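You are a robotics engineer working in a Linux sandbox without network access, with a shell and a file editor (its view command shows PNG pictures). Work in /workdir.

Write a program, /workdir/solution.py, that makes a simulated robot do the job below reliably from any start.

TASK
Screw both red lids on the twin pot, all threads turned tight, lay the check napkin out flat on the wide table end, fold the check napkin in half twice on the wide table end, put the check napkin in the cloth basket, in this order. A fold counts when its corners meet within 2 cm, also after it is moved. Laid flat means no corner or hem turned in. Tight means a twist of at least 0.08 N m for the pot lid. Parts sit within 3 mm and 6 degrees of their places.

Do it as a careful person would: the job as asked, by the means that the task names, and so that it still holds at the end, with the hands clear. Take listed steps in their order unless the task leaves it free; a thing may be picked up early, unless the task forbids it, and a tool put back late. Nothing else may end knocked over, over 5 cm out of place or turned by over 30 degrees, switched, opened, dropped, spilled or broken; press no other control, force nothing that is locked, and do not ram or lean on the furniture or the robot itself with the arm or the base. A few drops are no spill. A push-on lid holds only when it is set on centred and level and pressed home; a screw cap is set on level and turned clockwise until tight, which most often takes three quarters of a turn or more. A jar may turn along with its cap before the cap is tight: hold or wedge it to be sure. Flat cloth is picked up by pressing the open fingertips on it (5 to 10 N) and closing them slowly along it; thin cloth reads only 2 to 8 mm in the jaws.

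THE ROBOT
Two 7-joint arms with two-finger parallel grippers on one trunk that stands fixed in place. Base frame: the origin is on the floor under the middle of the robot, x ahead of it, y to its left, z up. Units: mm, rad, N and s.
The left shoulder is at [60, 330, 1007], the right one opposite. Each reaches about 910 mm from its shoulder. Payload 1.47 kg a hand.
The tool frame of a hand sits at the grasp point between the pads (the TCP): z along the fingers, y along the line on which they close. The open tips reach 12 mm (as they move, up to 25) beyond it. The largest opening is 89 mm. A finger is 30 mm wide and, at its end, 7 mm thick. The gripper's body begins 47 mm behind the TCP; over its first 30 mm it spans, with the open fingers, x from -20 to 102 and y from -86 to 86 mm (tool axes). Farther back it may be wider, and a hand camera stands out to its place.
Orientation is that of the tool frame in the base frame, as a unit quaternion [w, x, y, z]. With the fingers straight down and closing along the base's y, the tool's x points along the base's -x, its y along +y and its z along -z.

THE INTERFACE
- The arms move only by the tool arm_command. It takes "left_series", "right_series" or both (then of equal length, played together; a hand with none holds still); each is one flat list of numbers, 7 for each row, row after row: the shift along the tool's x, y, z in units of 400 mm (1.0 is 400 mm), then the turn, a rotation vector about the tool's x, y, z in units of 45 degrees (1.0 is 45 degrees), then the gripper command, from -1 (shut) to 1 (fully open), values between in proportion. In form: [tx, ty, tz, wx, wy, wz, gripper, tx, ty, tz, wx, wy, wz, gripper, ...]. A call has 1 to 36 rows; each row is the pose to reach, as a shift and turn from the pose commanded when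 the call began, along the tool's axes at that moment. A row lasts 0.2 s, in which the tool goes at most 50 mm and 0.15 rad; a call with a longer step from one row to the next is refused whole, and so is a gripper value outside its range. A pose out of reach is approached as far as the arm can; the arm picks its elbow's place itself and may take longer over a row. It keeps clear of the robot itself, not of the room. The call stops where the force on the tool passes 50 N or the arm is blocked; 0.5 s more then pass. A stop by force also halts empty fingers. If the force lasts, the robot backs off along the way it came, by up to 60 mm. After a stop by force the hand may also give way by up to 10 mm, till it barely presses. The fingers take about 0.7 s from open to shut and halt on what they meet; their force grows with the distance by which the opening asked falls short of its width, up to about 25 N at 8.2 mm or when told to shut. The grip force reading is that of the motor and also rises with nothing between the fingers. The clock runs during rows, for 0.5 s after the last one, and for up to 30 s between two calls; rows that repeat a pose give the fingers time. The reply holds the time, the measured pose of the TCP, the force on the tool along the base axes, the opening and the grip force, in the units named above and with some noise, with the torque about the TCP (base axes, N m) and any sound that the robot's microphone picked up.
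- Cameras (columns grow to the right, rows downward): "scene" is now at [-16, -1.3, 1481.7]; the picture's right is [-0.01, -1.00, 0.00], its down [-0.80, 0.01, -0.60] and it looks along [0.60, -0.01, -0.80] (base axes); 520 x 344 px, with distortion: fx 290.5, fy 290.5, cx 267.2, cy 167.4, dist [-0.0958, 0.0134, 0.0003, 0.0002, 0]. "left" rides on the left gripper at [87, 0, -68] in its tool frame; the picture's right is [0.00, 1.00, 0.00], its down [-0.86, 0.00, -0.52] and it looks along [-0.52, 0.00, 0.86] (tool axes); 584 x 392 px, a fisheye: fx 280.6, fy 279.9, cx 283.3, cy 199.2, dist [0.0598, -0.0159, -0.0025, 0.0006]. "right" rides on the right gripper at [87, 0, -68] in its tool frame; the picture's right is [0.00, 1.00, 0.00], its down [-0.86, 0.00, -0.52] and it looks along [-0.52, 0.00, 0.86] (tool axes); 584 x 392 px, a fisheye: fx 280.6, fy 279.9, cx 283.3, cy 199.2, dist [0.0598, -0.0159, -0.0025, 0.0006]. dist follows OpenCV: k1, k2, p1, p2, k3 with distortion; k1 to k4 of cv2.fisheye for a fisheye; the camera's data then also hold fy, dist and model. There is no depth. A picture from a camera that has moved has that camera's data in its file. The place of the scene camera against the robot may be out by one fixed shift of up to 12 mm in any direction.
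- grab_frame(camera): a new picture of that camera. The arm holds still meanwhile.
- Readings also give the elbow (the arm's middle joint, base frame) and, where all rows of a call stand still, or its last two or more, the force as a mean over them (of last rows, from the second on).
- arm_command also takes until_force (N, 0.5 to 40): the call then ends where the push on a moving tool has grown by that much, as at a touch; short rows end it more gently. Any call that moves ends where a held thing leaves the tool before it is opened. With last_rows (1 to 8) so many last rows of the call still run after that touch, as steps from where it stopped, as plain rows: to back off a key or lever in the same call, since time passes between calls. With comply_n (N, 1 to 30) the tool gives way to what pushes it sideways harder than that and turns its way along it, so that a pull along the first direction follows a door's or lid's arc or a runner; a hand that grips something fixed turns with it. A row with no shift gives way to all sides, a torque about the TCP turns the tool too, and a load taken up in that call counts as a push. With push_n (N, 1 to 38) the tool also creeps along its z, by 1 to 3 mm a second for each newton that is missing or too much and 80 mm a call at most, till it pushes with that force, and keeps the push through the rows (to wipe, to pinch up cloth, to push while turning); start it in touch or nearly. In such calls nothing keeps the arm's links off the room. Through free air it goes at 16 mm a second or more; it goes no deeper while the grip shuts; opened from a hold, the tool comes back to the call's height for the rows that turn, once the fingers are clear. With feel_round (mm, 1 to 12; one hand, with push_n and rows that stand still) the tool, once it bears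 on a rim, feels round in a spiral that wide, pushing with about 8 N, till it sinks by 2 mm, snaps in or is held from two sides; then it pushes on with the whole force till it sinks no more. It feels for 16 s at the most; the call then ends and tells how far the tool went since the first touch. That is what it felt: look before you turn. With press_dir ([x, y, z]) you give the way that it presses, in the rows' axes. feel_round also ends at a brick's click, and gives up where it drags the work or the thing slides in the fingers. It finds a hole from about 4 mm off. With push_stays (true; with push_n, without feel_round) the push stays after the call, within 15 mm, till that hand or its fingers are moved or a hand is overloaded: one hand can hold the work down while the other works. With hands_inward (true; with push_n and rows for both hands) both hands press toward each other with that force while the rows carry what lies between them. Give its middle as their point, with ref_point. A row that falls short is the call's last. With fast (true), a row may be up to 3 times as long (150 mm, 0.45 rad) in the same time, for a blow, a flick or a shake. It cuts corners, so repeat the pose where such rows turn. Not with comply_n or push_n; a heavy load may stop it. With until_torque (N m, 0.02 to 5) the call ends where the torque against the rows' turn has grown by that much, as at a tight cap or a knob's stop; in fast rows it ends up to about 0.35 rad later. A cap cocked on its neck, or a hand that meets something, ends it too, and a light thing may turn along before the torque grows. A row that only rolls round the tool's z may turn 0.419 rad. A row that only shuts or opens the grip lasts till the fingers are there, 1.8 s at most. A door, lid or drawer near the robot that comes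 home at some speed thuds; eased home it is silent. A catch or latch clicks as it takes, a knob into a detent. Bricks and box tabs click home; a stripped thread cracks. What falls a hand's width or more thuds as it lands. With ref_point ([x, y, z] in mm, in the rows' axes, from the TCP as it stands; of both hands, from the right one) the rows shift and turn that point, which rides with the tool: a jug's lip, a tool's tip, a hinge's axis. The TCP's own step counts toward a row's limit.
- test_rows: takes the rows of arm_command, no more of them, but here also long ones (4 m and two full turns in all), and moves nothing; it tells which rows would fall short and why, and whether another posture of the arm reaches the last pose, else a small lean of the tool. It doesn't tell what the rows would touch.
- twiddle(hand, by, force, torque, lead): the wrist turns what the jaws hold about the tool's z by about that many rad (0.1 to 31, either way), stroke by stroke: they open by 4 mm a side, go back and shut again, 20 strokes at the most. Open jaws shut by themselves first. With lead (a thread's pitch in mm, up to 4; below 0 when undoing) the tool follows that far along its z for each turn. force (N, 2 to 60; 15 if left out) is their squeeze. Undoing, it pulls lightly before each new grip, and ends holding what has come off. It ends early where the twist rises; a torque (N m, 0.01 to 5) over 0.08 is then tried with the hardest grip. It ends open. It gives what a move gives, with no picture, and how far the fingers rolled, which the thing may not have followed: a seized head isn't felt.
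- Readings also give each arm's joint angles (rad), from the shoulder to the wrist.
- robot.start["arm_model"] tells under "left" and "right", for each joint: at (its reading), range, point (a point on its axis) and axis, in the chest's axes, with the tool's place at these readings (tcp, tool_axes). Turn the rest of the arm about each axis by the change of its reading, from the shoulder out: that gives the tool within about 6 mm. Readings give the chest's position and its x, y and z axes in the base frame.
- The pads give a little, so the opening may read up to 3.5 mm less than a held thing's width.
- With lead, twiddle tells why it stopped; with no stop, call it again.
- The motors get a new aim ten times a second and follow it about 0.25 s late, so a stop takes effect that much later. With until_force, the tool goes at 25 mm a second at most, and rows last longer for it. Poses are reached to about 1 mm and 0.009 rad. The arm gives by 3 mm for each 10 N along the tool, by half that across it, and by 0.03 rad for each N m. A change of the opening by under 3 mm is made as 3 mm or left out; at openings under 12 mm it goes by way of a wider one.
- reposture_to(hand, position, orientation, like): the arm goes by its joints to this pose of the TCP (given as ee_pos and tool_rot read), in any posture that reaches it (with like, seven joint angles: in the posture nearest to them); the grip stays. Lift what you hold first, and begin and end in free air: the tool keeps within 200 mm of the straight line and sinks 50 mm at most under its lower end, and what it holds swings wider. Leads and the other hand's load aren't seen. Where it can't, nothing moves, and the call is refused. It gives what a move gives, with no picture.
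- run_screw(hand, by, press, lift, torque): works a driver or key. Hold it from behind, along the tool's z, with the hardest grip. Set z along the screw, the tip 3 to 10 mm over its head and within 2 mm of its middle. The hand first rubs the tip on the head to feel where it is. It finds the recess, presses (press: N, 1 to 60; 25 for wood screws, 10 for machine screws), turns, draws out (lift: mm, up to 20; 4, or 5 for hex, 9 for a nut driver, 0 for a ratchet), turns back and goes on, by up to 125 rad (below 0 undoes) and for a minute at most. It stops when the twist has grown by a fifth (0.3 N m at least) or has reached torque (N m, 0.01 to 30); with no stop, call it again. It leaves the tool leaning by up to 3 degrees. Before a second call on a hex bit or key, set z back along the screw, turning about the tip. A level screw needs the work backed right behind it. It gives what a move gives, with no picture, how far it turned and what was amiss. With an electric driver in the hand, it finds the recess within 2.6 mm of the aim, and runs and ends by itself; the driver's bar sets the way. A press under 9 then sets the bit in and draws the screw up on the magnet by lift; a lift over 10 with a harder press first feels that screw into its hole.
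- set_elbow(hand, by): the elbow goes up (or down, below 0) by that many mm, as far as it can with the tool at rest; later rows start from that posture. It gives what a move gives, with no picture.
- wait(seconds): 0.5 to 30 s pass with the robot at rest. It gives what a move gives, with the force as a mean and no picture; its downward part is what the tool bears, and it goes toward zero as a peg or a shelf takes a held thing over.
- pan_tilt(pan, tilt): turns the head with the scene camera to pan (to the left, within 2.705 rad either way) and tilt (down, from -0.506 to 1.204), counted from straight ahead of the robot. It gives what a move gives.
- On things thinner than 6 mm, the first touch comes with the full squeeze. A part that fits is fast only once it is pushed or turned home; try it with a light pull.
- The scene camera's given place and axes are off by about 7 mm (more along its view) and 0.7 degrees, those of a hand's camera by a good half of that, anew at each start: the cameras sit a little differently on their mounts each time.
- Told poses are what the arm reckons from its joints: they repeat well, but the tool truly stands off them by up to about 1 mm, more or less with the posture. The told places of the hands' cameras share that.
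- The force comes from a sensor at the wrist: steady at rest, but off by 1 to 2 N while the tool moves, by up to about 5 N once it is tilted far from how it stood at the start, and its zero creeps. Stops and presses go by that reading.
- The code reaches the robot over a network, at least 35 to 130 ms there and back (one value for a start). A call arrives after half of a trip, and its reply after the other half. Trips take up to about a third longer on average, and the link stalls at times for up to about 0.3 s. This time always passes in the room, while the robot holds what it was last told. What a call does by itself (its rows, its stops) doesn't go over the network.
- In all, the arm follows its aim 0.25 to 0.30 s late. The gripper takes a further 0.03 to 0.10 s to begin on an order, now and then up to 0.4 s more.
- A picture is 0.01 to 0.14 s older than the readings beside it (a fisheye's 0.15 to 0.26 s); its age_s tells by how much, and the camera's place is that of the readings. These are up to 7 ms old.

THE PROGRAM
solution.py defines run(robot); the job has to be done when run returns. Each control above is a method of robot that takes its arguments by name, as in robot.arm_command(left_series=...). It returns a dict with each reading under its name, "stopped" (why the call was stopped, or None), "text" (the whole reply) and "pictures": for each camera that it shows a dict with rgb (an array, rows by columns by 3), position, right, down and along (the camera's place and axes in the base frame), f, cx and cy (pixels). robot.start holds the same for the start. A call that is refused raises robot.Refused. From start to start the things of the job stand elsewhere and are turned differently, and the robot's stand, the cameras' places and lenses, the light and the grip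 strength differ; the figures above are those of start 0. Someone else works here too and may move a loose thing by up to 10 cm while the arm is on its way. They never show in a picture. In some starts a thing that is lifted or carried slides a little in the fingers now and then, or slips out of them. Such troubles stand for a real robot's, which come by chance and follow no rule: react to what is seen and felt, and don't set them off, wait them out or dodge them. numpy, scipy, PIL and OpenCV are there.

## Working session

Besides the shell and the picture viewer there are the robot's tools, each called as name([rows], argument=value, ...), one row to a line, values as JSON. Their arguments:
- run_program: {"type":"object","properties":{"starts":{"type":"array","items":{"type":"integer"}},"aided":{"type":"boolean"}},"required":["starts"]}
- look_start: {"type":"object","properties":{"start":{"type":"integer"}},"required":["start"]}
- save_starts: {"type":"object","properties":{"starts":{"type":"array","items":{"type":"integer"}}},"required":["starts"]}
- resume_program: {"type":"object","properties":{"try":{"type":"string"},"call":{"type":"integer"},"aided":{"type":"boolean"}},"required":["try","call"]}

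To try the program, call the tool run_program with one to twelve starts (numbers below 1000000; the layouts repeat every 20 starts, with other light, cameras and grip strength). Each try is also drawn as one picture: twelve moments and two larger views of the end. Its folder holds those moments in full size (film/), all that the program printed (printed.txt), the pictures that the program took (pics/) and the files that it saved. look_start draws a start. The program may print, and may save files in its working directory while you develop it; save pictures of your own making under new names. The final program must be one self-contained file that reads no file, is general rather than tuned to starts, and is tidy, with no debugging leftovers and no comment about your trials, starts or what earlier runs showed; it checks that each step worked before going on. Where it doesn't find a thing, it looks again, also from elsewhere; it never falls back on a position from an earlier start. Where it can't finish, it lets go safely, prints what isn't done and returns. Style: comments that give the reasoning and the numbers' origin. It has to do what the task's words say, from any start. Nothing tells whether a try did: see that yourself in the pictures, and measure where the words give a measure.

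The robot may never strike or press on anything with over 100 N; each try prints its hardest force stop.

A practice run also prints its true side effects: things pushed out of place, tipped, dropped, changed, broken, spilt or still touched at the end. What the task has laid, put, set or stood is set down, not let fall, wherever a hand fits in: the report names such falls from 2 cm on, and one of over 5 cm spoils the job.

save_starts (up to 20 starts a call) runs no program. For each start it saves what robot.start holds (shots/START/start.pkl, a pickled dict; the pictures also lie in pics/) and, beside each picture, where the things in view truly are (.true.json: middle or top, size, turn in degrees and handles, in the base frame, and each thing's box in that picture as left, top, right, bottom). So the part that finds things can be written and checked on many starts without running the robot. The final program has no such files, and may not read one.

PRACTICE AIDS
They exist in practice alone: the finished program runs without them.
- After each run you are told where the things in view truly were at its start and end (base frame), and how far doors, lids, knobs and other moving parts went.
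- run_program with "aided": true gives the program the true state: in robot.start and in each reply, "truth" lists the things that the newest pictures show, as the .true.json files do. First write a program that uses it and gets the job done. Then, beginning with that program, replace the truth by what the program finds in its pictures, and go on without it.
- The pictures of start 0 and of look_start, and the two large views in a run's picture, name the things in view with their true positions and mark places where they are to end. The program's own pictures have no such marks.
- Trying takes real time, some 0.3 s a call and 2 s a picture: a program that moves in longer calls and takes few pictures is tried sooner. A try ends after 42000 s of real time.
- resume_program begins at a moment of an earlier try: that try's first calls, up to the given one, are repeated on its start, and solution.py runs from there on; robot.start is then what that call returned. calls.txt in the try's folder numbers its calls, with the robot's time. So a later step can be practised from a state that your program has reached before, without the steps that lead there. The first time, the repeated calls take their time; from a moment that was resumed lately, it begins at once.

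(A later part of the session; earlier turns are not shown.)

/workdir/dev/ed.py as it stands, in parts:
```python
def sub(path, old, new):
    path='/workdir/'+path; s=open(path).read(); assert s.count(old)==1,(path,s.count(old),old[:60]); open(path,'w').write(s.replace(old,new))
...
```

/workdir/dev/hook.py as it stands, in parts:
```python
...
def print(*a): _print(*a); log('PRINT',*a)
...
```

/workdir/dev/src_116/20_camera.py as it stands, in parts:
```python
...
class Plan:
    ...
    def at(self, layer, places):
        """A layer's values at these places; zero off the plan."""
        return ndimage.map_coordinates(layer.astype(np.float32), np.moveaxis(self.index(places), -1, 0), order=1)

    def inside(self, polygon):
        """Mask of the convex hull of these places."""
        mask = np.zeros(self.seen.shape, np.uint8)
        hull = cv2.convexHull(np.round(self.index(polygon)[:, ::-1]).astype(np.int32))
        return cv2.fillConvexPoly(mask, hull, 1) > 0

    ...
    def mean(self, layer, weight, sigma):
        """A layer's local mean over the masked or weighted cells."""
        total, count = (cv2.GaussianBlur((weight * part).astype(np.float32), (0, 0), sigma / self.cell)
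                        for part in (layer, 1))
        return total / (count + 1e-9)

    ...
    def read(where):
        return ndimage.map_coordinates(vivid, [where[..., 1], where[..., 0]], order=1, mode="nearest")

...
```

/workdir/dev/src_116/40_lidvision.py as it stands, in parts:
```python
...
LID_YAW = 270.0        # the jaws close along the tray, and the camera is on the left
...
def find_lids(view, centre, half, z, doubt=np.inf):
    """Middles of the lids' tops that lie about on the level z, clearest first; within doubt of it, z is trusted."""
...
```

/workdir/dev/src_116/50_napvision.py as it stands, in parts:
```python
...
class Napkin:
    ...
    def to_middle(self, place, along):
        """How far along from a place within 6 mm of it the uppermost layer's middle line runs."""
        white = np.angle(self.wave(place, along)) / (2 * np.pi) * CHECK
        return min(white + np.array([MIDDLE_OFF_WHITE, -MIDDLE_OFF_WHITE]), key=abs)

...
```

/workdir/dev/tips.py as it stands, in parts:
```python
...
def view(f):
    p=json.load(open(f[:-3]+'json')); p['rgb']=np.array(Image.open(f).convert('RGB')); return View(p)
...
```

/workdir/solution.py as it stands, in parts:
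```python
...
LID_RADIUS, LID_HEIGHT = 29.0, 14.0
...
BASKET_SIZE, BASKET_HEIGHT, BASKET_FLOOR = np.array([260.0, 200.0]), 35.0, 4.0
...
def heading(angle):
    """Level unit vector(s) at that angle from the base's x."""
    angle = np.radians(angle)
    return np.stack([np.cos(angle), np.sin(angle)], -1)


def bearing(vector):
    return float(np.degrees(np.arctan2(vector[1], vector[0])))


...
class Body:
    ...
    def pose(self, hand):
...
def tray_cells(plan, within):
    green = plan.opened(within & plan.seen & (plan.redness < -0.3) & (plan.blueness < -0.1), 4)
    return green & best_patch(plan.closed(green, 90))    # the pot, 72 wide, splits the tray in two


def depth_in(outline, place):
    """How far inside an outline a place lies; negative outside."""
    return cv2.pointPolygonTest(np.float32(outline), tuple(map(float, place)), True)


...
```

```bash
cd /workdir && awk '{ if (length($0)>122) print FNR": "length($0)": "$0 }' solution.py; cat src/30_body.py | sed -n 1,262p
```

```text
147: 124:         self.redness, self.blueness = (logs[..., channel] - logs[..., 1] - cast for channel, cast in zip((0, 2), view.cast))
697: 127:     circles = [fit_circle(view, guess, z, LID_RADIUS, lambda rgb: -ndimage.gaussian_filter1d(lid_red(rgb), 3, axis=1, order=1))
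721: 130:     circles = [fit_circle(view, guess, RIM_Z, RIM_RADIUS, lambda rgb: -ndimage.gaussian_filter1d(rgb[..., 2], 4, axis=1, order=2))
729: 125:     places = pose.tip[:2] + LID_RADIUS * heading(bearing(toward) + np.arange(-30, 31, 3))[:, None] + shifts[:, None] * toward
741: 124:         self.green = tray_cells(self.plan, np.abs(self.plan.xy[..., 0] - layout.spot(TABLE_DEPTH / 2)[0]) < TABLE_DEPTH / 2)
755: 126:         self.lids = [lid[:2] for lid in find_lids(view, self.middle, 240, TABLE_Z + TRAY_FLOOR + LID_HEIGHT)][:len(self.open)]
769: 127:             return min(10, *gaps, *(abs(depth_in(self.outline, point) - 2) - 2 for point in points)) - abs(yaw - LID_YAW) / 100
775: 124:         free = self.green | (np.linalg.norm(self.plan.xy - lid, axis=-1) < LID_RADIUS + 12) & self.plan.inside(self.outline)
840: 124:     return body.go(LID_HAND, replace(pose, yaw=pose.yaw - by), rows=int(np.ceil(abs(by) / pace)), **{"push_n": PUSH, **how})
996: 137:         swing = np.exp(-((plan.xy - place) ** 2).sum(-1) / (2 * 24 ** 2)) * cloth * (plan.blueness - plan.mean(plan.blueness, cloth, 12))
1165: 123:     body.move({hand: [leaning(hand, at(pose, 100)), at(pose, BASKET_HEIGHT + 10)] for hand, pose in poses.items()}, rows=2)
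1176: 125:     body.move({hand: [replace(pose, opening=opening) for opening in openings] for hand, pose in level.items()}, push_n=force)
1208: 125:         body.move({hand: [leaning(hand, body.pose(hand).shifted([0, 260 / len(hands) * SIDE[hand], 50]))] for hand in hands})
1313: 124:     carry_both(body, layout, span, [(-15, 290), (-15, 170), (215, 60), (275, BASKET_HEIGHT + 7)], aside=10, step=25, rest=2)
1600: 125:                         for share, height in ((0.22, depth - 10), (0.43, depth - 42), (0.85, depth / 5), (1, 6 + lean / 5))],
1653: 132:     body.move({hand: [leaning(hand, pose.shifted([0, 0, height])) for height in (100, 45)] for hand, pose in grips.items()}, rest=2)
1658: 131:         grips[hand] = pose.shifted([*strip.to_middle(place, along) * along + (strip.to_edge(place, outward) - depth) * outward, 0])

# ---------------------------------------------------------------- the arms

FINGERS_DOWN = Rotation.from_euler("y", 180, degrees=True)
ROW_SHIFT, ROW_TURN, ROW_ROLL, CALL_ROWS = 45.0, 7.8, 22.0, 36    # a little under the interface's limits
WRIST_BEHIND, WRIST_ASIDE = 247.0, 76.0    # the wrist's centre from the TCP, by the arm model
WRIST_REACH = 625.0                        # the straight arm has 649; the rest keeps the elbow bent


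@dataclass(frozen=True)
class Pose:
    """Where a hand's fingertips are, and how it is turned and opened.

    At yaw 180 the jaws close along y and the camera is on the far side; the last joint allows
    about 175 degrees either way of the arm's bearing plus 180, so yaw isn't wrapped. lean is a
    level vector: how many degrees the fingers point that way off straight down."""
    tip: np.ndarray
    yaw: float = 180.0
    lean: tuple = (0.0, 0.0)
    opening: float = 0.0

    @property
    def rotation(self):
        swing = Rotation.from_rotvec([self.lean[1], -self.lean[0], 0], degrees=True)
        return swing * Rotation.from_euler("z", self.yaw, degrees=True) * FINGERS_DOWN

    @property
    def tcp(self):
        return self.tip - self.rotation.apply([0, 0, TIP])

    def shifted(self, by):
        return replace(self, tip=self.tip + by)

    def toward(self, goal, share):
        def mix(a, b):
            return np.add(a, share * np.subtract(b, a))
        return Pose(mix(self.tip, goal.tip), float(mix(self.yaw, goal.yaw)), mix(self.lean, goal.lean),
                    float(mix(self.opening, goal.opening)))


def drawn_back(opening):
    """By how much open fingertips fall short of TIP: they swing on links of 55 mm."""
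    return 55 - np.sqrt(55 ** 2 - (opening / 2 - 9) ** 2)


def shoulder(hand):
    return np.array([60.0, 330.0 * SIDE[hand], 1007.0])


def parked(hand):
    """To the side, out of the other hand's and the head's way."""
    return Pose(above((350, 440 * SIDE[hand]), 240), opening=OPEN)


def arm_bearing(hand, place):
    return bearing(np.subtract(place[:2], shoulder(hand)[:2]))


def within_reach(hand, pose):
    along = pose.rotation.apply([0, 0, 1])
    offset = pose.tcp - WRIST_BEHIND * along - shoulder(hand)
    aside = np.linalg.norm(np.cross(offset, along)) - WRIST_ASIDE
    return np.hypot(offset @ along, aside) <= WRIST_REACH


def leaning(hand, pose, direction=None):
    """The pose, leant along direction (else away from the shoulder) just enough to be reached."""
    direction = heading(arm_bearing(hand, pose.tip)) if direction is None else np.asarray(direction)
    for extra in range(0, 66, 2):
        leant = replace(pose, lean=np.add(pose.lean, extra * direction))
        if within_reach(hand, leant):
            return leant
    raise Setback("out of the arm's reach")


def jaw_yaw(closing, near):
    """Of the yaws at which the jaws close along that level vector, the one next to near."""
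    yaw = bearing(closing) - 90
    return yaw + 180 * round((near - yaw) / 180)


class Body:
    """The robot in terms of fingertip poses, with its latest readings."""

    def __init__(self, robot):
        self.robot = robot
        self.readings = dict(robot.start)
        self.asked = {hand: min(self.opening(hand), OPEN) for hand in SIDE}
        self.mount = {hand: np.zeros(6) for hand in SIDE}
        self.mount_fit = {hand: 0.0 for hand in SIDE}
        self.casts = {hand: [] for hand in SIDE}
        for hand in SIDE:
            if hand in robot.start["pictures"]:
                self.calibrate(hand, robot.start["pictures"][hand])

    def opening(self, hand):
        return self.readings[hand + "_opening"]

    def force(self, hand):
        return np.array(self.readings[hand + "_ft_force"])

    def twist(self, hand):
        """Torque that resists a clockwise turn about the vertical, N m."""
        return self.readings[hand + "_ft_torque"][2]

    def pose(self, hand):
        w, *xyz = self.readings[hand + "_tool_rot"]
        rotation = Rotation.from_quat([*xyz, w])
        along = rotation.apply([0, 0, 1])
        level = max(np.hypot(*along[:2]), 1e-9)
        lean = along[:2] / level * np.degrees(np.arctan2(level, -along[2]))
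        tip = np.array(self.readings[hand + "_ee_pos"]) + TIP * along
        yaw = np.degrees((Pose(tip, 0.0, lean).rotation.inv() * rotation).as_rotvec() @ [0, 0, -1])
        # The last joint tells which full turn the yaw is in.
        rough = arm_bearing(hand, tip) + 180 + SIDE[hand] * np.degrees(self.readings[hand + "_joint angles"][6])
        return Pose(tip, yaw + 360 * round((rough - yaw) / 360), lean, self.asked[hand])

    def move(self, paths, step=ROW_SHIFT, rows=1, rest=0, **options):
        """Take each hand through its list of poses, in step with the other.

        A leg has at least rows rows of at most step mm; rest rows then stand still. Returns whether
        a stop asked for in options came; any other stop is a Setback."""
        last = {hand: self.pose(hand) for hand in paths}
        series = {hand: [] for hand in paths}
        for leg in zip(*paths.values()):
            goals = dict(zip(paths, leg))
            count = max(rows, *(self.rows_needed(last[hand], goals[hand], step) for hand in paths))
            for hand in paths:
                series[hand] += [last[hand].toward(goals[hand], (i + 1) / count) for i in range(count)]
            last = goals
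        for hand in paths:
            series[hand] += [last[hand]] * rest
        for first in range(0, len(next(iter(series.values()))), CALL_ROWS):
            parts = {hand: poses[first:first + CALL_ROWS] for hand, poses in series.items()}
            stopped = self.send(parts, options)
            if stopped and "asked" in stopped:
                return True
            if stopped:
                raise Setback(stopped)
        return False

    @staticmethod
    def rows_needed(start, goal, step):
        shift, tilt = distance(start.tip, goal.tip), distance(start.lean, goal.lean)
        only_rolls = shift == 0 and tilt == 0
        turn = (abs(goal.yaw - start.yaw) + tilt) / (ROW_ROLL if only_rolls else ROW_TURN)
        return int(np.ceil(max(shift / step, turn)))

    def send(self, series, options):
        """One call of arm_command, its rows counted from where the tools stand."""
        arguments = {}
        for hand, poses in series.items():
            start = self.pose(hand)
            back = start.rotation.inv()
            rows = [[*back.apply(pose.tcp - start.tcp) / 400, *(back * pose.rotation).as_rotvec() / (np.pi / 4),
                     np.clip(2 * pose.opening / OPEN - 1, -1, 1)] for pose in poses]
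            arguments[hand + "_series"] = np.round(rows, 6).ravel().tolist()
        try:
            reply = self.robot.arm_command(**arguments, **options)
        except self.robot.Refused as refusal:
            raise Setback(str(refusal)) from refusal
        self.readings.update(reply)
        self.asked.update({hand: poses[-1].opening for hand, poses in series.items()})
        if "out of reach" in reply["text"] and not reply["stopped"] and any(
                distance(self.pose(hand).tip, poses[-1].tip) > 12 for hand, poses in series.items()):
            for hand in series:
                self.straighten(hand)
            return "the arm fell short"
        return reply["stopped"]

    def go(self, hand, *poses, **how):
        return self.move({hand: poses}, **how)

    def grip(self, hands, opening, **how):
        """Change the opening where the hands stand."""
        self.move({hand: [replace(self.pose(hand), opening=opening)] for hand in hands}, **how)

    def way_to(self, hand, goal):
        """Straight up from the table first, then on to the goal."""
        pose = self.pose(hand)
        return [leaning(hand, replace(pose, tip=above(pose.tip, max(pose.tip[2] - TABLE_Z, 110)))), goal]

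    def park(self, *hands):
        paths = {hand: self.way_to(hand, parked(hand)) for hand in hands
                 if distance(self.pose(hand).tip, parked(hand).tip) > 20 or self.opening(hand) < OPEN - 2}
        if paths:
            self.move(paths)
        for hand in hands:
            self.straighten(hand)

    def reposture(self, hand, pose, like):
        """Go to a pose in free air by the joints, in the posture nearest to like; if refused, stay."""
        with suppress(self.robot.Refused):
            self.readings.update(self.robot.reposture_to(
                hand=hand, position=pose.tcp.tolist(), orientation=np.roll(pose.rotation.as_quat(), 1).tolist(),
                like=[float(angle) for angle in like]))

    def straighten(self, hand, limit=0.7):
        """Bring the elbow back over the line from shoulder to hand.

        Row by row the elbow wanders sideways, till the first joint would meet its end."""
        joints, pose = self.readings[hand + "_joint angles"], self.pose(hand)
        if abs(joints[2]) > limit:
            turn = arm_bearing(hand, pose.tip)
            first, last = SIDE[hand] * np.radians([-turn, pose.yaw - turn - 180])
            self.reposture(hand, pose, [first, 0.2, 0.0, joints[3], 0.0, 1.2, last])

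    def picture(self, camera):
        return self.robot.grab_frame(camera=camera)["pictures"][camera]

    def calibrate(self, hand, picture):
        """Learn the camera's mount and cast from the open fingers; before a dark ground they fit badly."""
        if self.opening(hand) < OPEN - 2:
            return
        if self.mount_fit[hand] < 0.9:
            error, fit = mount_error(picture, self.opening(hand))
            if fit > max(self.mount_fit[hand], 0.5):
                self.mount[hand], self.mount_fit[hand] = error, fit
        self.casts[hand].append(colour_cast(mounted_view(picture, self.mount[hand]), self.opening(hand)))

    def look(self, hand):
        """The hand camera's view, placed by the calibrated mount, with the fingers masked out."""
        picture = self.picture(hand)
        self.calibrate(hand, picture)
        local = mounted_view(picture, self.mount[hand])
        tool = View(picture).axes.T @ MOUNT_AXES
        view = View(picture, self.readings[hand + "_ee_pos"] + tool @ local.place, local.axes @ tool.T)
        # The pads' colour wanders by 0.04 with how they face the light; only what is beyond that is a cast.
        cast = np.median(self.casts[hand] or [view.cast], 0)
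        view.cast = cast - np.clip(cast, -0.04, 0.04)
        half = self.opening(hand) / 2
        end = TIP + 1 - drawn_back(2 * half)
        for side in (1, -1):
            corners = [(x, side * (half + y), z) for x in (-18, 18)
                       for y, z in ((-1, end), (11, end), (17, end - 16), (-1, -45), (50, -45))]
            cv2.fillConvexPoly(view.clear, cv2.convexHull(local.project(corners).astype(np.int32)), 0)
        return view

    def viewpoint(self, hand, target, height, yaw=180.0, lean=0.0):
        """A pose whose camera is that high over the target and has it in the picture's clear part.

        The fingers hide what lies over 11 degrees below the optical axis, so the target goes 12 above."""
        for extra in range(0, 60, 4):
            pose = Pose(np.zeros(3), yaw, lean * -heading(yaw) + extra * heading(arm_bearing(hand, target)), OPEN)
            sight = pose.rotation.apply(Rotation.from_euler("y", 12 - MOUNT_PITCH, degrees=True).apply([0, 0, 1]))
            camera = target + sight * height / sight[2]
            pose = pose.shifted(camera - pose.tcp - pose.rotation.apply(MOUNT_PLACE))
            if within_reach(hand, pose):
                return pose
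        raise Setback("no viewpoint within reach")

    def look_at(self, hand, target, height, yaw=180.0, lean=0.0, alone=False):
        """A view of the target from a viewpoint; if alone, the other hand parks meanwhile."""
        paths = {hand: self.way_to(hand, self.viewpoint(hand, target, height, yaw, lean))}
        if alone:
            paths[OTHER[hand]] = self.way_to(OTHER[hand], parked(OTHER[hand]))
        # Two rows of rest: the arm lags 0.3 s and the picture another 0.25 s.
        self.move(paths, rest=2)
        view = self.look(hand)
        for moved in paths:
            self.straighten(moved)
        return view
```

```bash
cd /workdir && cat src/35_survey.py src/40_lidvision.py src/45_lids.py
```

```text
# ---------------------------------------------------------------- seeing the table

def pale(plan):
    """Cells of the napkin's or the basket's colours: neither red, green, blue nor black."""
    return plan.seen & (np.abs(plan.redness - 0.07) < 0.3) & (plan.blueness < 0.12) & (plan.rgb[..., 1] > 28)


def table_top(plan):
    """The cells that show the table's red wood, and the x of its front edge."""
    wood = plan.opened(plan.seen & (plan.redness > 0.6), 12)
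    if plan.area(wood) < 150 * 150:
        raise Setback("the table is not in view")
    # The lower quarter of the columns' first wood: fingers, cloth or basket hide the edge in some of them.
    return wood, float(np.percentile(plan.xy[wood.argmax(0), 0, 0][wood.any(0)], 25))


def without_floor(plan):
    """The plan from the table's front edge on: the floor is as pale as the napkin's white."""
    plan.seen &= plan.xy[..., 0] > table_top(plan)[1] + 2
    return plan


def cloth_mask(plan):
    """The cells that show the napkin; none if it isn't in view."""
    light = pale(plan)
    inner = plan.shrunk(light, 3)
    # The checks swing the blueness by 0.05 to 0.2 (root mean square), the basket's weave by under 0.02.
    swing = plan.mean(plan.blueness, inner, 2) - plan.mean(plan.blueness, inner, 10)
    yellow = inner & (plan.blueness < -0.45) & (swing < -0.04) & (plan.mean(swing ** 2, inner, 10) > 0.06 ** 2)
    if plan.area(yellow) < 300:
        return np.zeros_like(light)
    # The napkin's white and yellow share one tint, and the basket's is 0.09 redder. Bright cells tell it
    # best, unless they are overexposed. The blurred border with the table is taken back in afterward.
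    tint, red = plan.redness + 0.16 * plan.blueness, plan.rgb[..., 0]
    telling = yellow & (red > 0.7 * np.median(red[yellow])) & (red < 244)
    own = light & (plan.mean(tint, light, 1.5) < np.median(tint[telling if telling.sum() > 50 else yellow]) + 0.045)
    # No part of the napkin is farther than a check and a half from yellow, unlike floor and robot.
    own = plan.opened(own & plan.grown(yellow, 22), 5)
    return ndimage.binary_fill_holes(best_patch(plan.closed(light & plan.grown(own, 3), 4), yellow))


def footprint(plan, mask, height):
    """The outline on the table of an upright thing that high, from its silhouette in a plan."""
    low = cv2.convexHull(plan.xy[mask].astype(np.float32))[:, 0]
    high = plan.view.onto(np.column_stack([low, np.full(len(low), plan.z)]), plan.z + height)
    _, shared = cv2.intersectConvexConvex(low, high.astype(np.float32))
    return (low if shared is None else shared[:, 0]).astype(float)


def basket_cells(plan):
    return pale(plan) & (plan.blueness < -0.22) & ~plan.grown(cloth_mask(plan), 6)


def tray_cells(plan, within):
    green = plan.opened(within & plan.seen & (plan.redness < -0.3) & (plan.blueness < -0.1), 4)
    return green & best_patch(plan.closed(green, 90))    # the pot, 72 wide, splits the tray in two


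def depth_in(outline, place):
    """How far inside an outline a place lies; negative outside."""
    return cv2.pointPolygonTest(np.float32(outline), tuple(map(float, place)), True)


class Layout:
    """What stands where on the table: the tray toward the right hand, the basket toward the left."""

    def __init__(self):
        self.front = None                  # x of the table's front edge
        self.tray = self.basket = None     # footprints
        self.pot = []                      # the middles of its necks

    def survey(self, view, centre, half):
        plan = Plan(view, centre, half, TABLE_Z, 2.0)
        wood, front = table_top(plan)
        top = plan.inside(plan.xy[wood]) & (np.abs(plan.xy[..., 0] - front - TABLE_DEPTH / 2) < TABLE_DEPTH / 2 + 15)
        green = tray_cells(plan, top)
        tan = best_patch(plan.opened(top & basket_cells(plan), 24))
        if plan.area(green) < 70 * 70 or plan.area(tan) < 100 * 100:
            raise Setback("the tray or the basket is not in view")
        self.front = front
        self.tray, self.basket = footprint(plan, green, TRAY_HEIGHT), footprint(plan, tan, BASKET_HEIGHT)

    @property
    def gap(self):
        return self.basket[:, 1].min() - self.tray[:, 1].max()

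    def spot(self, behind, aside=0.0):
        """The place that far behind the front edge and to the left of the gap's middle."""
        return np.array([self.front + behind, self.tray[:, 1].max() + self.gap / 2 + aside])

    def has_room(self, pose):
        """Whether a hand can come down there: on the table, off the walls of tray and basket, off the pot."""
        def shadow(xs, splay, heights):
            points = [(x, side * (pose.opening / 2 + splay), -z) for x in xs for side in (1, -1) for z in heights]
            return cv2.convexHull(np.float32(pose.tip + pose.rotation.apply(points))[:, :2].copy())[:, 0]

        def off_walls(outline, splay, height):
            fingers = shadow((-20, 20), splay, (0, height))
            return (not cv2.intersectConvexConvex(fingers, np.float32(outline))[0]
                    or all(depth_in(outline, point) > 8 for point in fingers))

        # The fingers' backs splay out as they rise. The knuckles and the camera begin 72 mm up,
        # a little lower than the pot's lids.
        return (shadow((-15, 15), 9, [0])[:, 0].min() > self.front - 4
                and off_walls(self.tray, 15, TRAY_HEIGHT) and off_walls(self.basket, 33, BASKET_HEIGHT)
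                and all(depth_in(shadow((-22, 104), 44, [72]), neck) < -LID_RADIUS - 5 for neck in self.pot))

# ---------------------------------------------------------------- seeing the pot and the lids

LID_YAW = 270.0        # the jaws close along the tray, and the camera is on the left
LID_OPENING = 72.0
LID_GRIP = 1.5         # the fingertips end this far above the lid's lower edge


def lid_red(rgb):
    """High on a lid's top; lower on the dark red table, the lid's ribbed side and all else."""
    return rgb[..., 0] - 0.7 * rgb[..., 1]


def ring_layers(plan, layer, radius, sectors=24):
    """For every cell as a centre, the layer's values at that radius in each direction."""
    layer = cv2.GaussianBlur(layer.astype(np.float32), (0, 0), 0.8 / plan.cell)
    return np.array([cv2.warpAffine(layer, np.float32([[1, 0, -step[1]], [0, 1, -step[0]]]), layer.shape[::-1])
                     for step in heading(np.arange(sectors) * 360 / sectors) * radius / plan.cell])


def peaks(plan, score, least, apart):
    """Places of the score's maxima that reach least, best first."""
    score, found = score.copy(), []
    while score.max() >= least:
        found.append(plan.xy[np.unravel_index(score.argmax(), score.shape)])
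        score[np.linalg.norm(plan.xy - found[-1], axis=-1) < apart] = -np.inf
    return found


def fit_circle(view, centre, z, radius, response):
    """Centre and radius of a level circle near the given one; None if most of it is hidden.

    response turns the colours along each spoke (0.2 mm apart) into a peak on the circle."""
    spokes = heading(np.arange(0, 360, 4))
    centre = np.array(centre[:2], float)
    for window in (3.0, 1.6):
        radii = radius + np.arange(-25, 26) * 0.2
        places = centre + radii[:, None] * spokes[:, None]
        rgb, seen = view.sample(np.dstack([places, np.full(places.shape[:2], z)]))
        strength = np.where(np.abs(radii - radius) <= window, response(rgb), -np.inf)
        good = seen.all(1) & (strength.max(1) > 0.25 * np.median(strength.max(1)))
        if good.mean() < 0.4:
            return None
        hits = places[np.arange(len(spokes)), strength.argmax(1)][good]
        fit = least_squares(lambda c: np.linalg.norm(hits - c[:2], axis=1) - c[2], [*centre, radius],
                            loss="cauchy", f_scale=0.25).x
        centre, radius = fit[:2], fit[2]
    return centre, radius


def find_lids(view, centre, half, z, doubt=np.inf):
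    """Middles of the lids' tops that lie about on the level z, clearest first; within doubt of it, z is trusted."""
    plan = Plan(view, centre, half, z)
    red = lid_red(plan.rgb)
    # A lid is an evenly red disc whose colour falls off in nearly every direction.
    inner = ring_layers(plan, red, LID_RADIUS - 4)
    outer = ring_layers(plan, np.where(plan.seen, red, 0), LID_RADIUS + 4)
    score = np.percentile(inner - outer, 20, axis=0)
    score[(np.percentile(inner, 15, axis=0) < 50) | (plan.redness < 0.35)] = 0
    circles = [fit_circle(view, guess, z, LID_RADIUS, lambda rgb: -ndimage.gaussian_filter1d(lid_red(rgb), 3, axis=1, order=1))
               for guess in peaks(plan, score, 14, 1.8 * LID_RADIUS)]
    lids = []
    for middle, radius in filter(None, circles):
        # A top off the level z looks too large or small; scaling it back finds its true level.
        level = view.place[2] + (z - view.place[2]) * (LID_RADIUS - 0.2) / radius
        if abs(level - z) < 18:
            level = z if abs(level - z) < doubt else level
            lids.append(np.array([*view.onto([*middle, z], level), level]))
    return lids


def find_necks(view, centre, half):
    """Middles of the pots' open necks."""
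    plan = Plan(view, centre, half, RIM_Z)
    # The rim is a thin lavender ring, lighter than the wall on either side, round a filling.
    blue = plan.rgb[..., 2]
    # Warm light takes from the blueness 0.7 of what it adds to the redness. Allowing for that,
    # the rim has 0.2 and the paler filling under 0.
    lavender = (plan.blueness + 0.7 * plan.redness > 0.15) & (np.abs(plan.redness - 0.05) < 0.3)
    ridge = blue - cv2.GaussianBlur(blue, (0, 0), 2.5)
    score = np.clip(ring_layers(plan, ridge, RIM_RADIUS, 36), -10, 10).mean(0)
    score[(ring_layers(plan, lavender, RIM_RADIUS - 0.5).mean(0) < 0.6) | (plan.redness > 0.55)
          | (ring_layers(plan, lavender, 8, 8).mean(0) > 0.6)] = 0
    circles = [fit_circle(view, guess, RIM_Z, RIM_RADIUS, lambda rgb: -ndimage.gaussian_filter1d(rgb[..., 2], 4, axis=1, order=2))
               for guess in peaks(plan, score, 3, 2 * RIM_RADIUS)]
    return [middle for middle, _ in filter(None, circles)]


def lid_edge(view, pose):
    """How far toward the camera the held lid's lower edge lies from its place in a centred grip."""
    toward, shifts = -heading(pose.yaw), np.arange(-12, 12.1, 0.2)
    places = pose.tip[:2] + LID_RADIUS * heading(bearing(toward) + np.arange(-30, 31, 3))[:, None] + shifts[:, None] * toward
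    rgb = view.sample(np.dstack([places, np.full(places.shape[:2], pose.tip[2] - LID_GRIP)]))[0] + 4
    # The edge is seen against the tray or the pot, neither of which is red.
    redness = np.clip(np.log(rgb[..., 0] / rgb[..., 1]), 0.3, 1.1).mean(0)
    return float(shifts[ndimage.gaussian_filter1d(redness, 3, order=1).argmin()])


class Tray:
    """The tray with the pot and the loose lids, as one view shows them."""

    def __init__(self, view, centre, layout):
        self.plan = Plan(view, centre, 240, TABLE_Z + TRAY_FLOOR, 2.0)
        self.green = tray_cells(self.plan, np.abs(self.plan.xy[..., 0] - layout.spot(TABLE_DEPTH / 2)[0]) < TABLE_DEPTH / 2)
        if self.plan.area(self.green) < 70 * 70:
            raise Setback("the tray is not in view")
        self.outline = footprint(self.plan, self.green, TRAY_HEIGHT)
        self.middle = self.plan.xy[self.plan.inside(self.outline)].mean(0)
        # Each neck is open, or it has a lid whose top is some 4 mm above the rim.
        sites = [(place, False) for place in find_necks(view, self.middle, 190)]
        sites += [(lid[:2], True) for lid in find_lids(view, self.middle, 190, RIM_Z + 5)]
        pairs = [pair for pair in combinations(sites, 2) if abs(distance(pair[0][0], pair[1][0]) - NECK_SPACING) < 9]
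        if not pairs:
            raise Setback("the pot is not in view")
        self.open = [place for place, capped in pairs[0] if not capped]
        self.capped = [place for place, capped in pairs[0] if capped]
        # There are as many loose lids as open necks; a bright patch of the wood may faintly look like one more.
        self.lids = [lid[:2] for lid in find_lids(view, self.middle, 240, TABLE_Z + TRAY_FLOOR + LID_HEIGHT)][:len(self.open)]

    def floor(self, place):
        return TRAY_FLOOR if depth_in(self.outline, place) > 0 else 0.0

    def grip_yaw(self, lid):
        """The yaw that keeps the open fingers clear of the tray's wall, the other lid and the pot."""
        others = [(place, LID_RADIUS) for place in self.lids if distance(place, lid) > LID_RADIUS]
        others += [(place, 50.0) for place in self.open + self.capped]    # the knuckles pass the pot's walls

        def room(yaw):
            points = [lid + side * (LID_OPENING / 2 + 4) * heading(yaw + 90) + width * heading(yaw)
                      for side in (1, -1) for width in (-15, 0, 15)]
            gaps = [distance(point, place) - radius for point in points for place, radius in others]
            return min(10, *gaps, *(abs(depth_in(self.outline, point) - 2) - 2 for point in points)) - abs(yaw - LID_YAW) / 100

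        return float(max(range(180, 331, 5), key=room))

    def free_place(self, lid):
        """The roomiest place on the tray once that lid is lifted."""
        free = self.green | (np.linalg.norm(self.plan.xy - lid, axis=-1) < LID_RADIUS + 12) & self.plan.inside(self.outline)
        room = ndimage.distance_transform_edt(self.plan.closed(free, 10))
        return self.plan.xy[np.unravel_index(room.argmax(), room.shape)]


# ---------------------------------------------------------------- screwing the lids on

LID_HAND = "right"
HOVER = RIM_Z + 17     # fingertips and a held lid pass over the pot and a lid on it
SEATED = RIM_Z - 7     # a lid's lower edge where its thread takes; a turn then draws it 3.3 mm down
PUSH = 9               # N; the pot's friction on the tray then holds some 0.4 N m
TIGHT = 0.17           # N m, over twice what is asked; a running thread takes 0.03


def look_aside(body, place, pose, offset):
    """A view of that place, hovering so far aside that neither fingers nor a held lid hide it.

    Lids and necks are seen at the same yaw and slant, so the camera's errors cancel between them."""
    body.go(LID_HAND, replace(pose, tip=np.array([*place + offset * heading(pose.yaw), HOVER])), step=30, rest=2)
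    return body.look(LID_HAND)


def home_in(body, place, pose, offset, find):
    """The exact place of what find sees nearest to that place, following it if it has been moved."""
    for _ in range(3):
        found = find(look_aside(body, place, pose, offset), place)
        if not found:
            break
        nearest = min(found, key=lambda thing: distance(thing[:2], place))
        if distance(nearest[:2], place) < 6:
            return nearest
        place = nearest[:2]
    raise Setback("a lid or a neck is not where it was seen")


def grip_lid(body, place, yaw, bottom, doubt):
    """Take hold of the lid near that place whose lower edge is about on the level bottom."""
    pose = Pose(np.zeros(3), yaw, opening=LID_OPENING)
    *lid, top = home_in(body, place, pose, 35, lambda view, near: find_lids(view, near, 70, bottom + LID_HEIGHT, doubt))
    body.go(LID_HAND, replace(pose, tip=np.array([*lid, HOVER])), rest=1)
    free, goal = body.force(LID_HAND)[2], replace(pose, tip=np.array([*lid, top - LID_HEIGHT + LID_GRIP]))
    if (body.go(LID_HAND, goal, step=5, until_force=5) or body.force(LID_HAND)[2] > free + 3.5
            or distance(body.pose(LID_HAND).tip, goal.tip) > 3):
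        raise Setback("a finger landed on something")
    body.grip([LID_HAND], 0)
    if abs(body.opening(LID_HAND) - 2 * LID_RADIUS) > 4:
        raise Setback("the lid is not in the fingers")


def leave_lid(body):
    body.grip([LID_HAND], max(LID_OPENING - 4, body.opening(LID_HAND)), rest=1)
    pose = body.pose(LID_HAND)
    body.go(LID_HAND, replace(pose, tip=np.array([*pose.tip[:2], max(HOVER, pose.tip[2])])), step=25)


def set_back(body, place):
    """Set the held lid down on the tray, where it comes to lie level again."""
    pose = body.pose(LID_HAND)
    body.go(LID_HAND, *(replace(pose, tip=np.array([*spot, HOVER])) for spot in (pose.tip[:2], place)), step=20)
    body.go(LID_HAND, replace(pose, tip=above(place, TRAY_FLOOR - 1)), step=5, until_force=4)


def turn(body, by, pace=10, **how):
    """Turn the lid clockwise, pace degrees a row, while pressing it down."""
    pose = body.pose(LID_HAND)
    return body.go(LID_HAND, replace(pose, yaw=pose.yaw - by), rows=int(np.ceil(abs(by) / pace)), **{"push_n": PUSH, **how})


def seated(body):
    """Whether the held lid is nearer to its seat than to lying on the rim."""
    return body.pose(LID_HAND).tip[2] - LID_GRIP < SEATED + 4


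def start_thread(body):
    """With the lid touching the neck, see that it drops over the rim and runs freely.

    Turned backward, it stops at the thread's start and would take the pot along, so every turn feels."""
    if not seated(body):
        turn(body, -30, 5, push_n=5, until_torque=0.1)
    if not seated(body):
        body.go(LID_HAND, body.pose(LID_HAND), rows=4, push_n=8, feel_round=6)
    yaw = body.pose(LID_HAND).yaw
    if not seated(body) or turn(body, 90, until_torque=0.1):
        turn(body, body.pose(LID_HAND).yaw - yaw - 20, 5, push_n=3, until_torque=0.15)
        raise Setback("the lid doesn't take the thread")


def fetch_lid(body, tray, lid, neck):
    """Bring a loose lid onto an open neck and start its thread; failing that, set it back on the tray."""
    grip_lid(body, lid, tray.grip_yaw(lid), TABLE_Z + tray.floor(lid), doubt=6)
    pose = body.pose(LID_HAND)
    pose = Pose(pose.tip, pose.yaw)
    try:
        body.go(LID_HAND, replace(pose, tip=np.array([*pose.tip[:2], HOVER])), step=20)
        neck = home_in(body, neck, pose, 52, lambda view, near: find_necks(view, near, 150))
        if abs(lid_edge(look_aside(body, neck, pose, 0), body.pose(LID_HAND))) > 2.5:
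            raise Setback("the lid has slid in the fingers")
        body.go(LID_HAND, replace(pose, tip=np.array([*neck, SEATED - 3])), step=3, until_force=4)
        start_thread(body)
    except Setback:
        if abs(body.opening(LID_HAND) - 2 * LID_RADIUS) < 8:
            set_back(body, tray.free_place(lid))
        raise


def wrist_room(body):
    """How many degrees the wrist can still turn clockwise, of the 335 it has."""
    pose = body.pose(LID_HAND)
    return pose.yaw - arm_bearing(LID_HAND, pose.tip) - 10


def regrip(body):
    """Take the lid anew with the wrist wound back."""
    held = body.pose(LID_HAND)
    # The push has bent the arm; it is eased first, or the open fingers would sink.
    body.go(LID_HAND, held.shifted([0, 0, 4]), replace(held.shifted([0, 0, 6]), opening=LID_OPENING - 4), rest=2)
    body.go(LID_HAND, Pose(held.tip, held.yaw, opening=LID_OPENING - 4))
    body.go(LID_HAND, replace(body.pose(LID_HAND), yaw=held.yaw + 240))
    body.grip([LID_HAND], 0)


def tighten(body):
    """Turn the held lid till the wrist feels it tight; the thread has about one turn."""
    for _ in range(5):
        if wrist_room(body) < 90:
            regrip(body)
        if turn(body, wrist_room(body) - 48, until_torque=0.05):
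            # The seat takes 0.005 N m more for each degree, and then comes a hard stop.
            for _ in range(16):
                turn(body, 3, 1.5)
                if body.twist(LID_HAND) >= TIGHT:
                    if not seated(body):
                        raise Setback("the lid is cocked")
                    return
    raise Setback("the lid doesn't get tight")


def see_tray(body, layout, attempt):
    """The tray from above; from another side and from higher up on later attempts."""
    centre = layout.tray.mean(0)
    yaw, height = ((LID_YAW, 280), (180, 330), (100, 300))[attempt % 3]
    return Tray(body.look_at(LID_HAND, above(centre, 30), height, yaw, lean=8), centre, layout)


def screw_lids(body, layout):
    """Go on till both necks show a lid that has been felt tight."""
    tight, setbacks = [], 0
    while setbacks < 8:
        try:
            tray = see_tray(body, layout, setbacks)
            layout.tray, layout.pot = tray.outline, tray.open + tray.capped
            loose = [lid for lid in tray.capped if all(distance(lid, done) > 15 for done in tight)]
            if loose:
                grip_lid(body, loose[0], LID_YAW, SEATED, doubt=0)
            elif not tray.open:
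                return
            elif tray.lids:
                # Each lid goes on the neck on its own side of the tray.
                fetch_lid(body, tray, *(min(places, key=lambda place: place[1]) for places in (tray.lids, tray.open)))
            else:
                raise Setback("a lid is not in view")
            tighten(body)
            tight.append(body.pose(LID_HAND).tip[:2])
        except Setback as setback:
            print("lids:", setback)
            setbacks += 1
        leave_lid(body)
    raise Setback("too many setbacks")
```

```bash
cd /workdir && python3 - <<'EOF'
exec(open('/workdir/dev/ed.py').read())
sub('src/20_camera.py',"(logs[..., channel] - logs[..., 1] - cast for channel, cast in zip((0, 2), view.cast))","(logs[..., channel] - logs[..., 1] - cast\n                                       for channel, cast in zip((0, 2), view.cast))")
sub('src/40_lidvision.py',"LID_RADIUS, lambda rgb: -ndimage","LID_RADIUS,\n                          lambda rgb: -ndimage")
sub('src/40_lidvision.py',"RIM_RADIUS, lambda rgb: -ndimage","RIM_RADIUS,\n                          lambda rgb: -ndimage")
sub('src/40_lidvision.py',"places = pose.tip[:2] + LID_RADIUS * heading(bearing(toward) + np.arange(-30, 31, 3))[:, None] + shifts[:, None] * toward","places = (pose.tip[:2] + LID_RADIUS * heading(bearing(toward) + np.arange(-30, 31, 3))[:, None]\n              + shifts[:, None] * toward)")
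sub('src/40_lidvision.py',"tray_cells(self.plan, np.abs(","tray_cells(self.plan,\n                                np.abs(")
sub('src/40_lidvision.py',"[lid[:2] for lid in find_lids(view, self.middle, 240,","[lid[:2] for lid in\n                     find_lids(view, self.middle, 240,")
sub('src/40_lidvision.py',"return min(10, *gaps, *(abs(depth_in(self.outline, point) - 2) - 2 for point in points)) - abs(yaw - LID_YAW) / 100","return (min(10, *gaps, *(abs(depth_in(self.outline, point) - 2) - 2 for point in points))\n                    - abs(yaw - LID_YAW) / 100)")
sub('src/40_lidvision.py',"free = self.green | (np.linalg.norm(self.plan.xy - lid, axis=-1) < LID_RADIUS + 12) & self.plan.inside(self.outline)","free = (self.green\n                | (np.linalg.norm(self.plan.xy - lid, axis=-1) < LID_RADIUS + 12) & self.plan.inside(self.outline))")
sub('src/45_lids.py',"replace(pose, yaw=pose.yaw - by), rows=","replace(pose, yaw=pose.yaw - by),\n                   rows=")
sub('src/50_napvision.py',"swing = np.exp(-((plan.xy - place) ** 2).sum(-1) / (2 * 24 ** 2)) * cloth * (plan.blueness - plan.mean(plan.blueness, cloth, 12))","swing = (np.exp(-((plan.xy - place) ** 2).sum(-1) / (2 * 24 ** 2)) * cloth\n                 * (plan.blueness - plan.mean(plan.blueness, cloth, 12)))")
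sub('src/60_spread.py',"at(pose, BASKET_HEIGHT + 10)] for hand","at(pose, BASKET_HEIGHT + 10)]\n               for hand")
sub('src/60_spread.py',"for opening in openings] for hand","for opening in openings]\n               for hand")
sub('src/60_spread.py',"SIDE[hand], 50]))] for hand in hands})","SIDE[hand], 50]))]\n                   for hand in hands})")
sub('src/60_spread.py',"(275, BASKET_HEIGHT + 7)], aside","(275, BASKET_HEIGHT + 7)],\n               aside")
sub('src/70_fold.py',"(0.43, depth - 42), (0.85, depth / 5), (1, 6 + lean / 5))],\n          step=16)","(0.43, depth - 42),\n                                              (0.85, depth / 5), (1, 6 + lean / 5))], step=16)")
sub('src/70_fold.py',"for height in (100, 45)] for hand","for height in (100, 45)]\n               for hand")
sub('src/70_fold.py',"strip.to_middle(place, along) * along + (strip","strip.to_middle(place, along) * along\n                                    + (strip")
EOF
dev/build.sh; python3 - <<'EOF'
import ast
a,b=(ast.dump(ast.parse(open(f).read())) for f in ('/workdir/solution.py','/workdir/dev/final_116.py')); print('same tree',a==b)
EOF
awk '{ if (length($0)>122) print FNR": "length($0)": "$0 }' solution.py; cp solution.py dev/final_116.py; rm -r dev/src_116; cp -r src dev/src_116; md5sum solution.py
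```

```text
same tree True
d6b764d3ddcd8beb52cd05768c2f6898  solution.py
```

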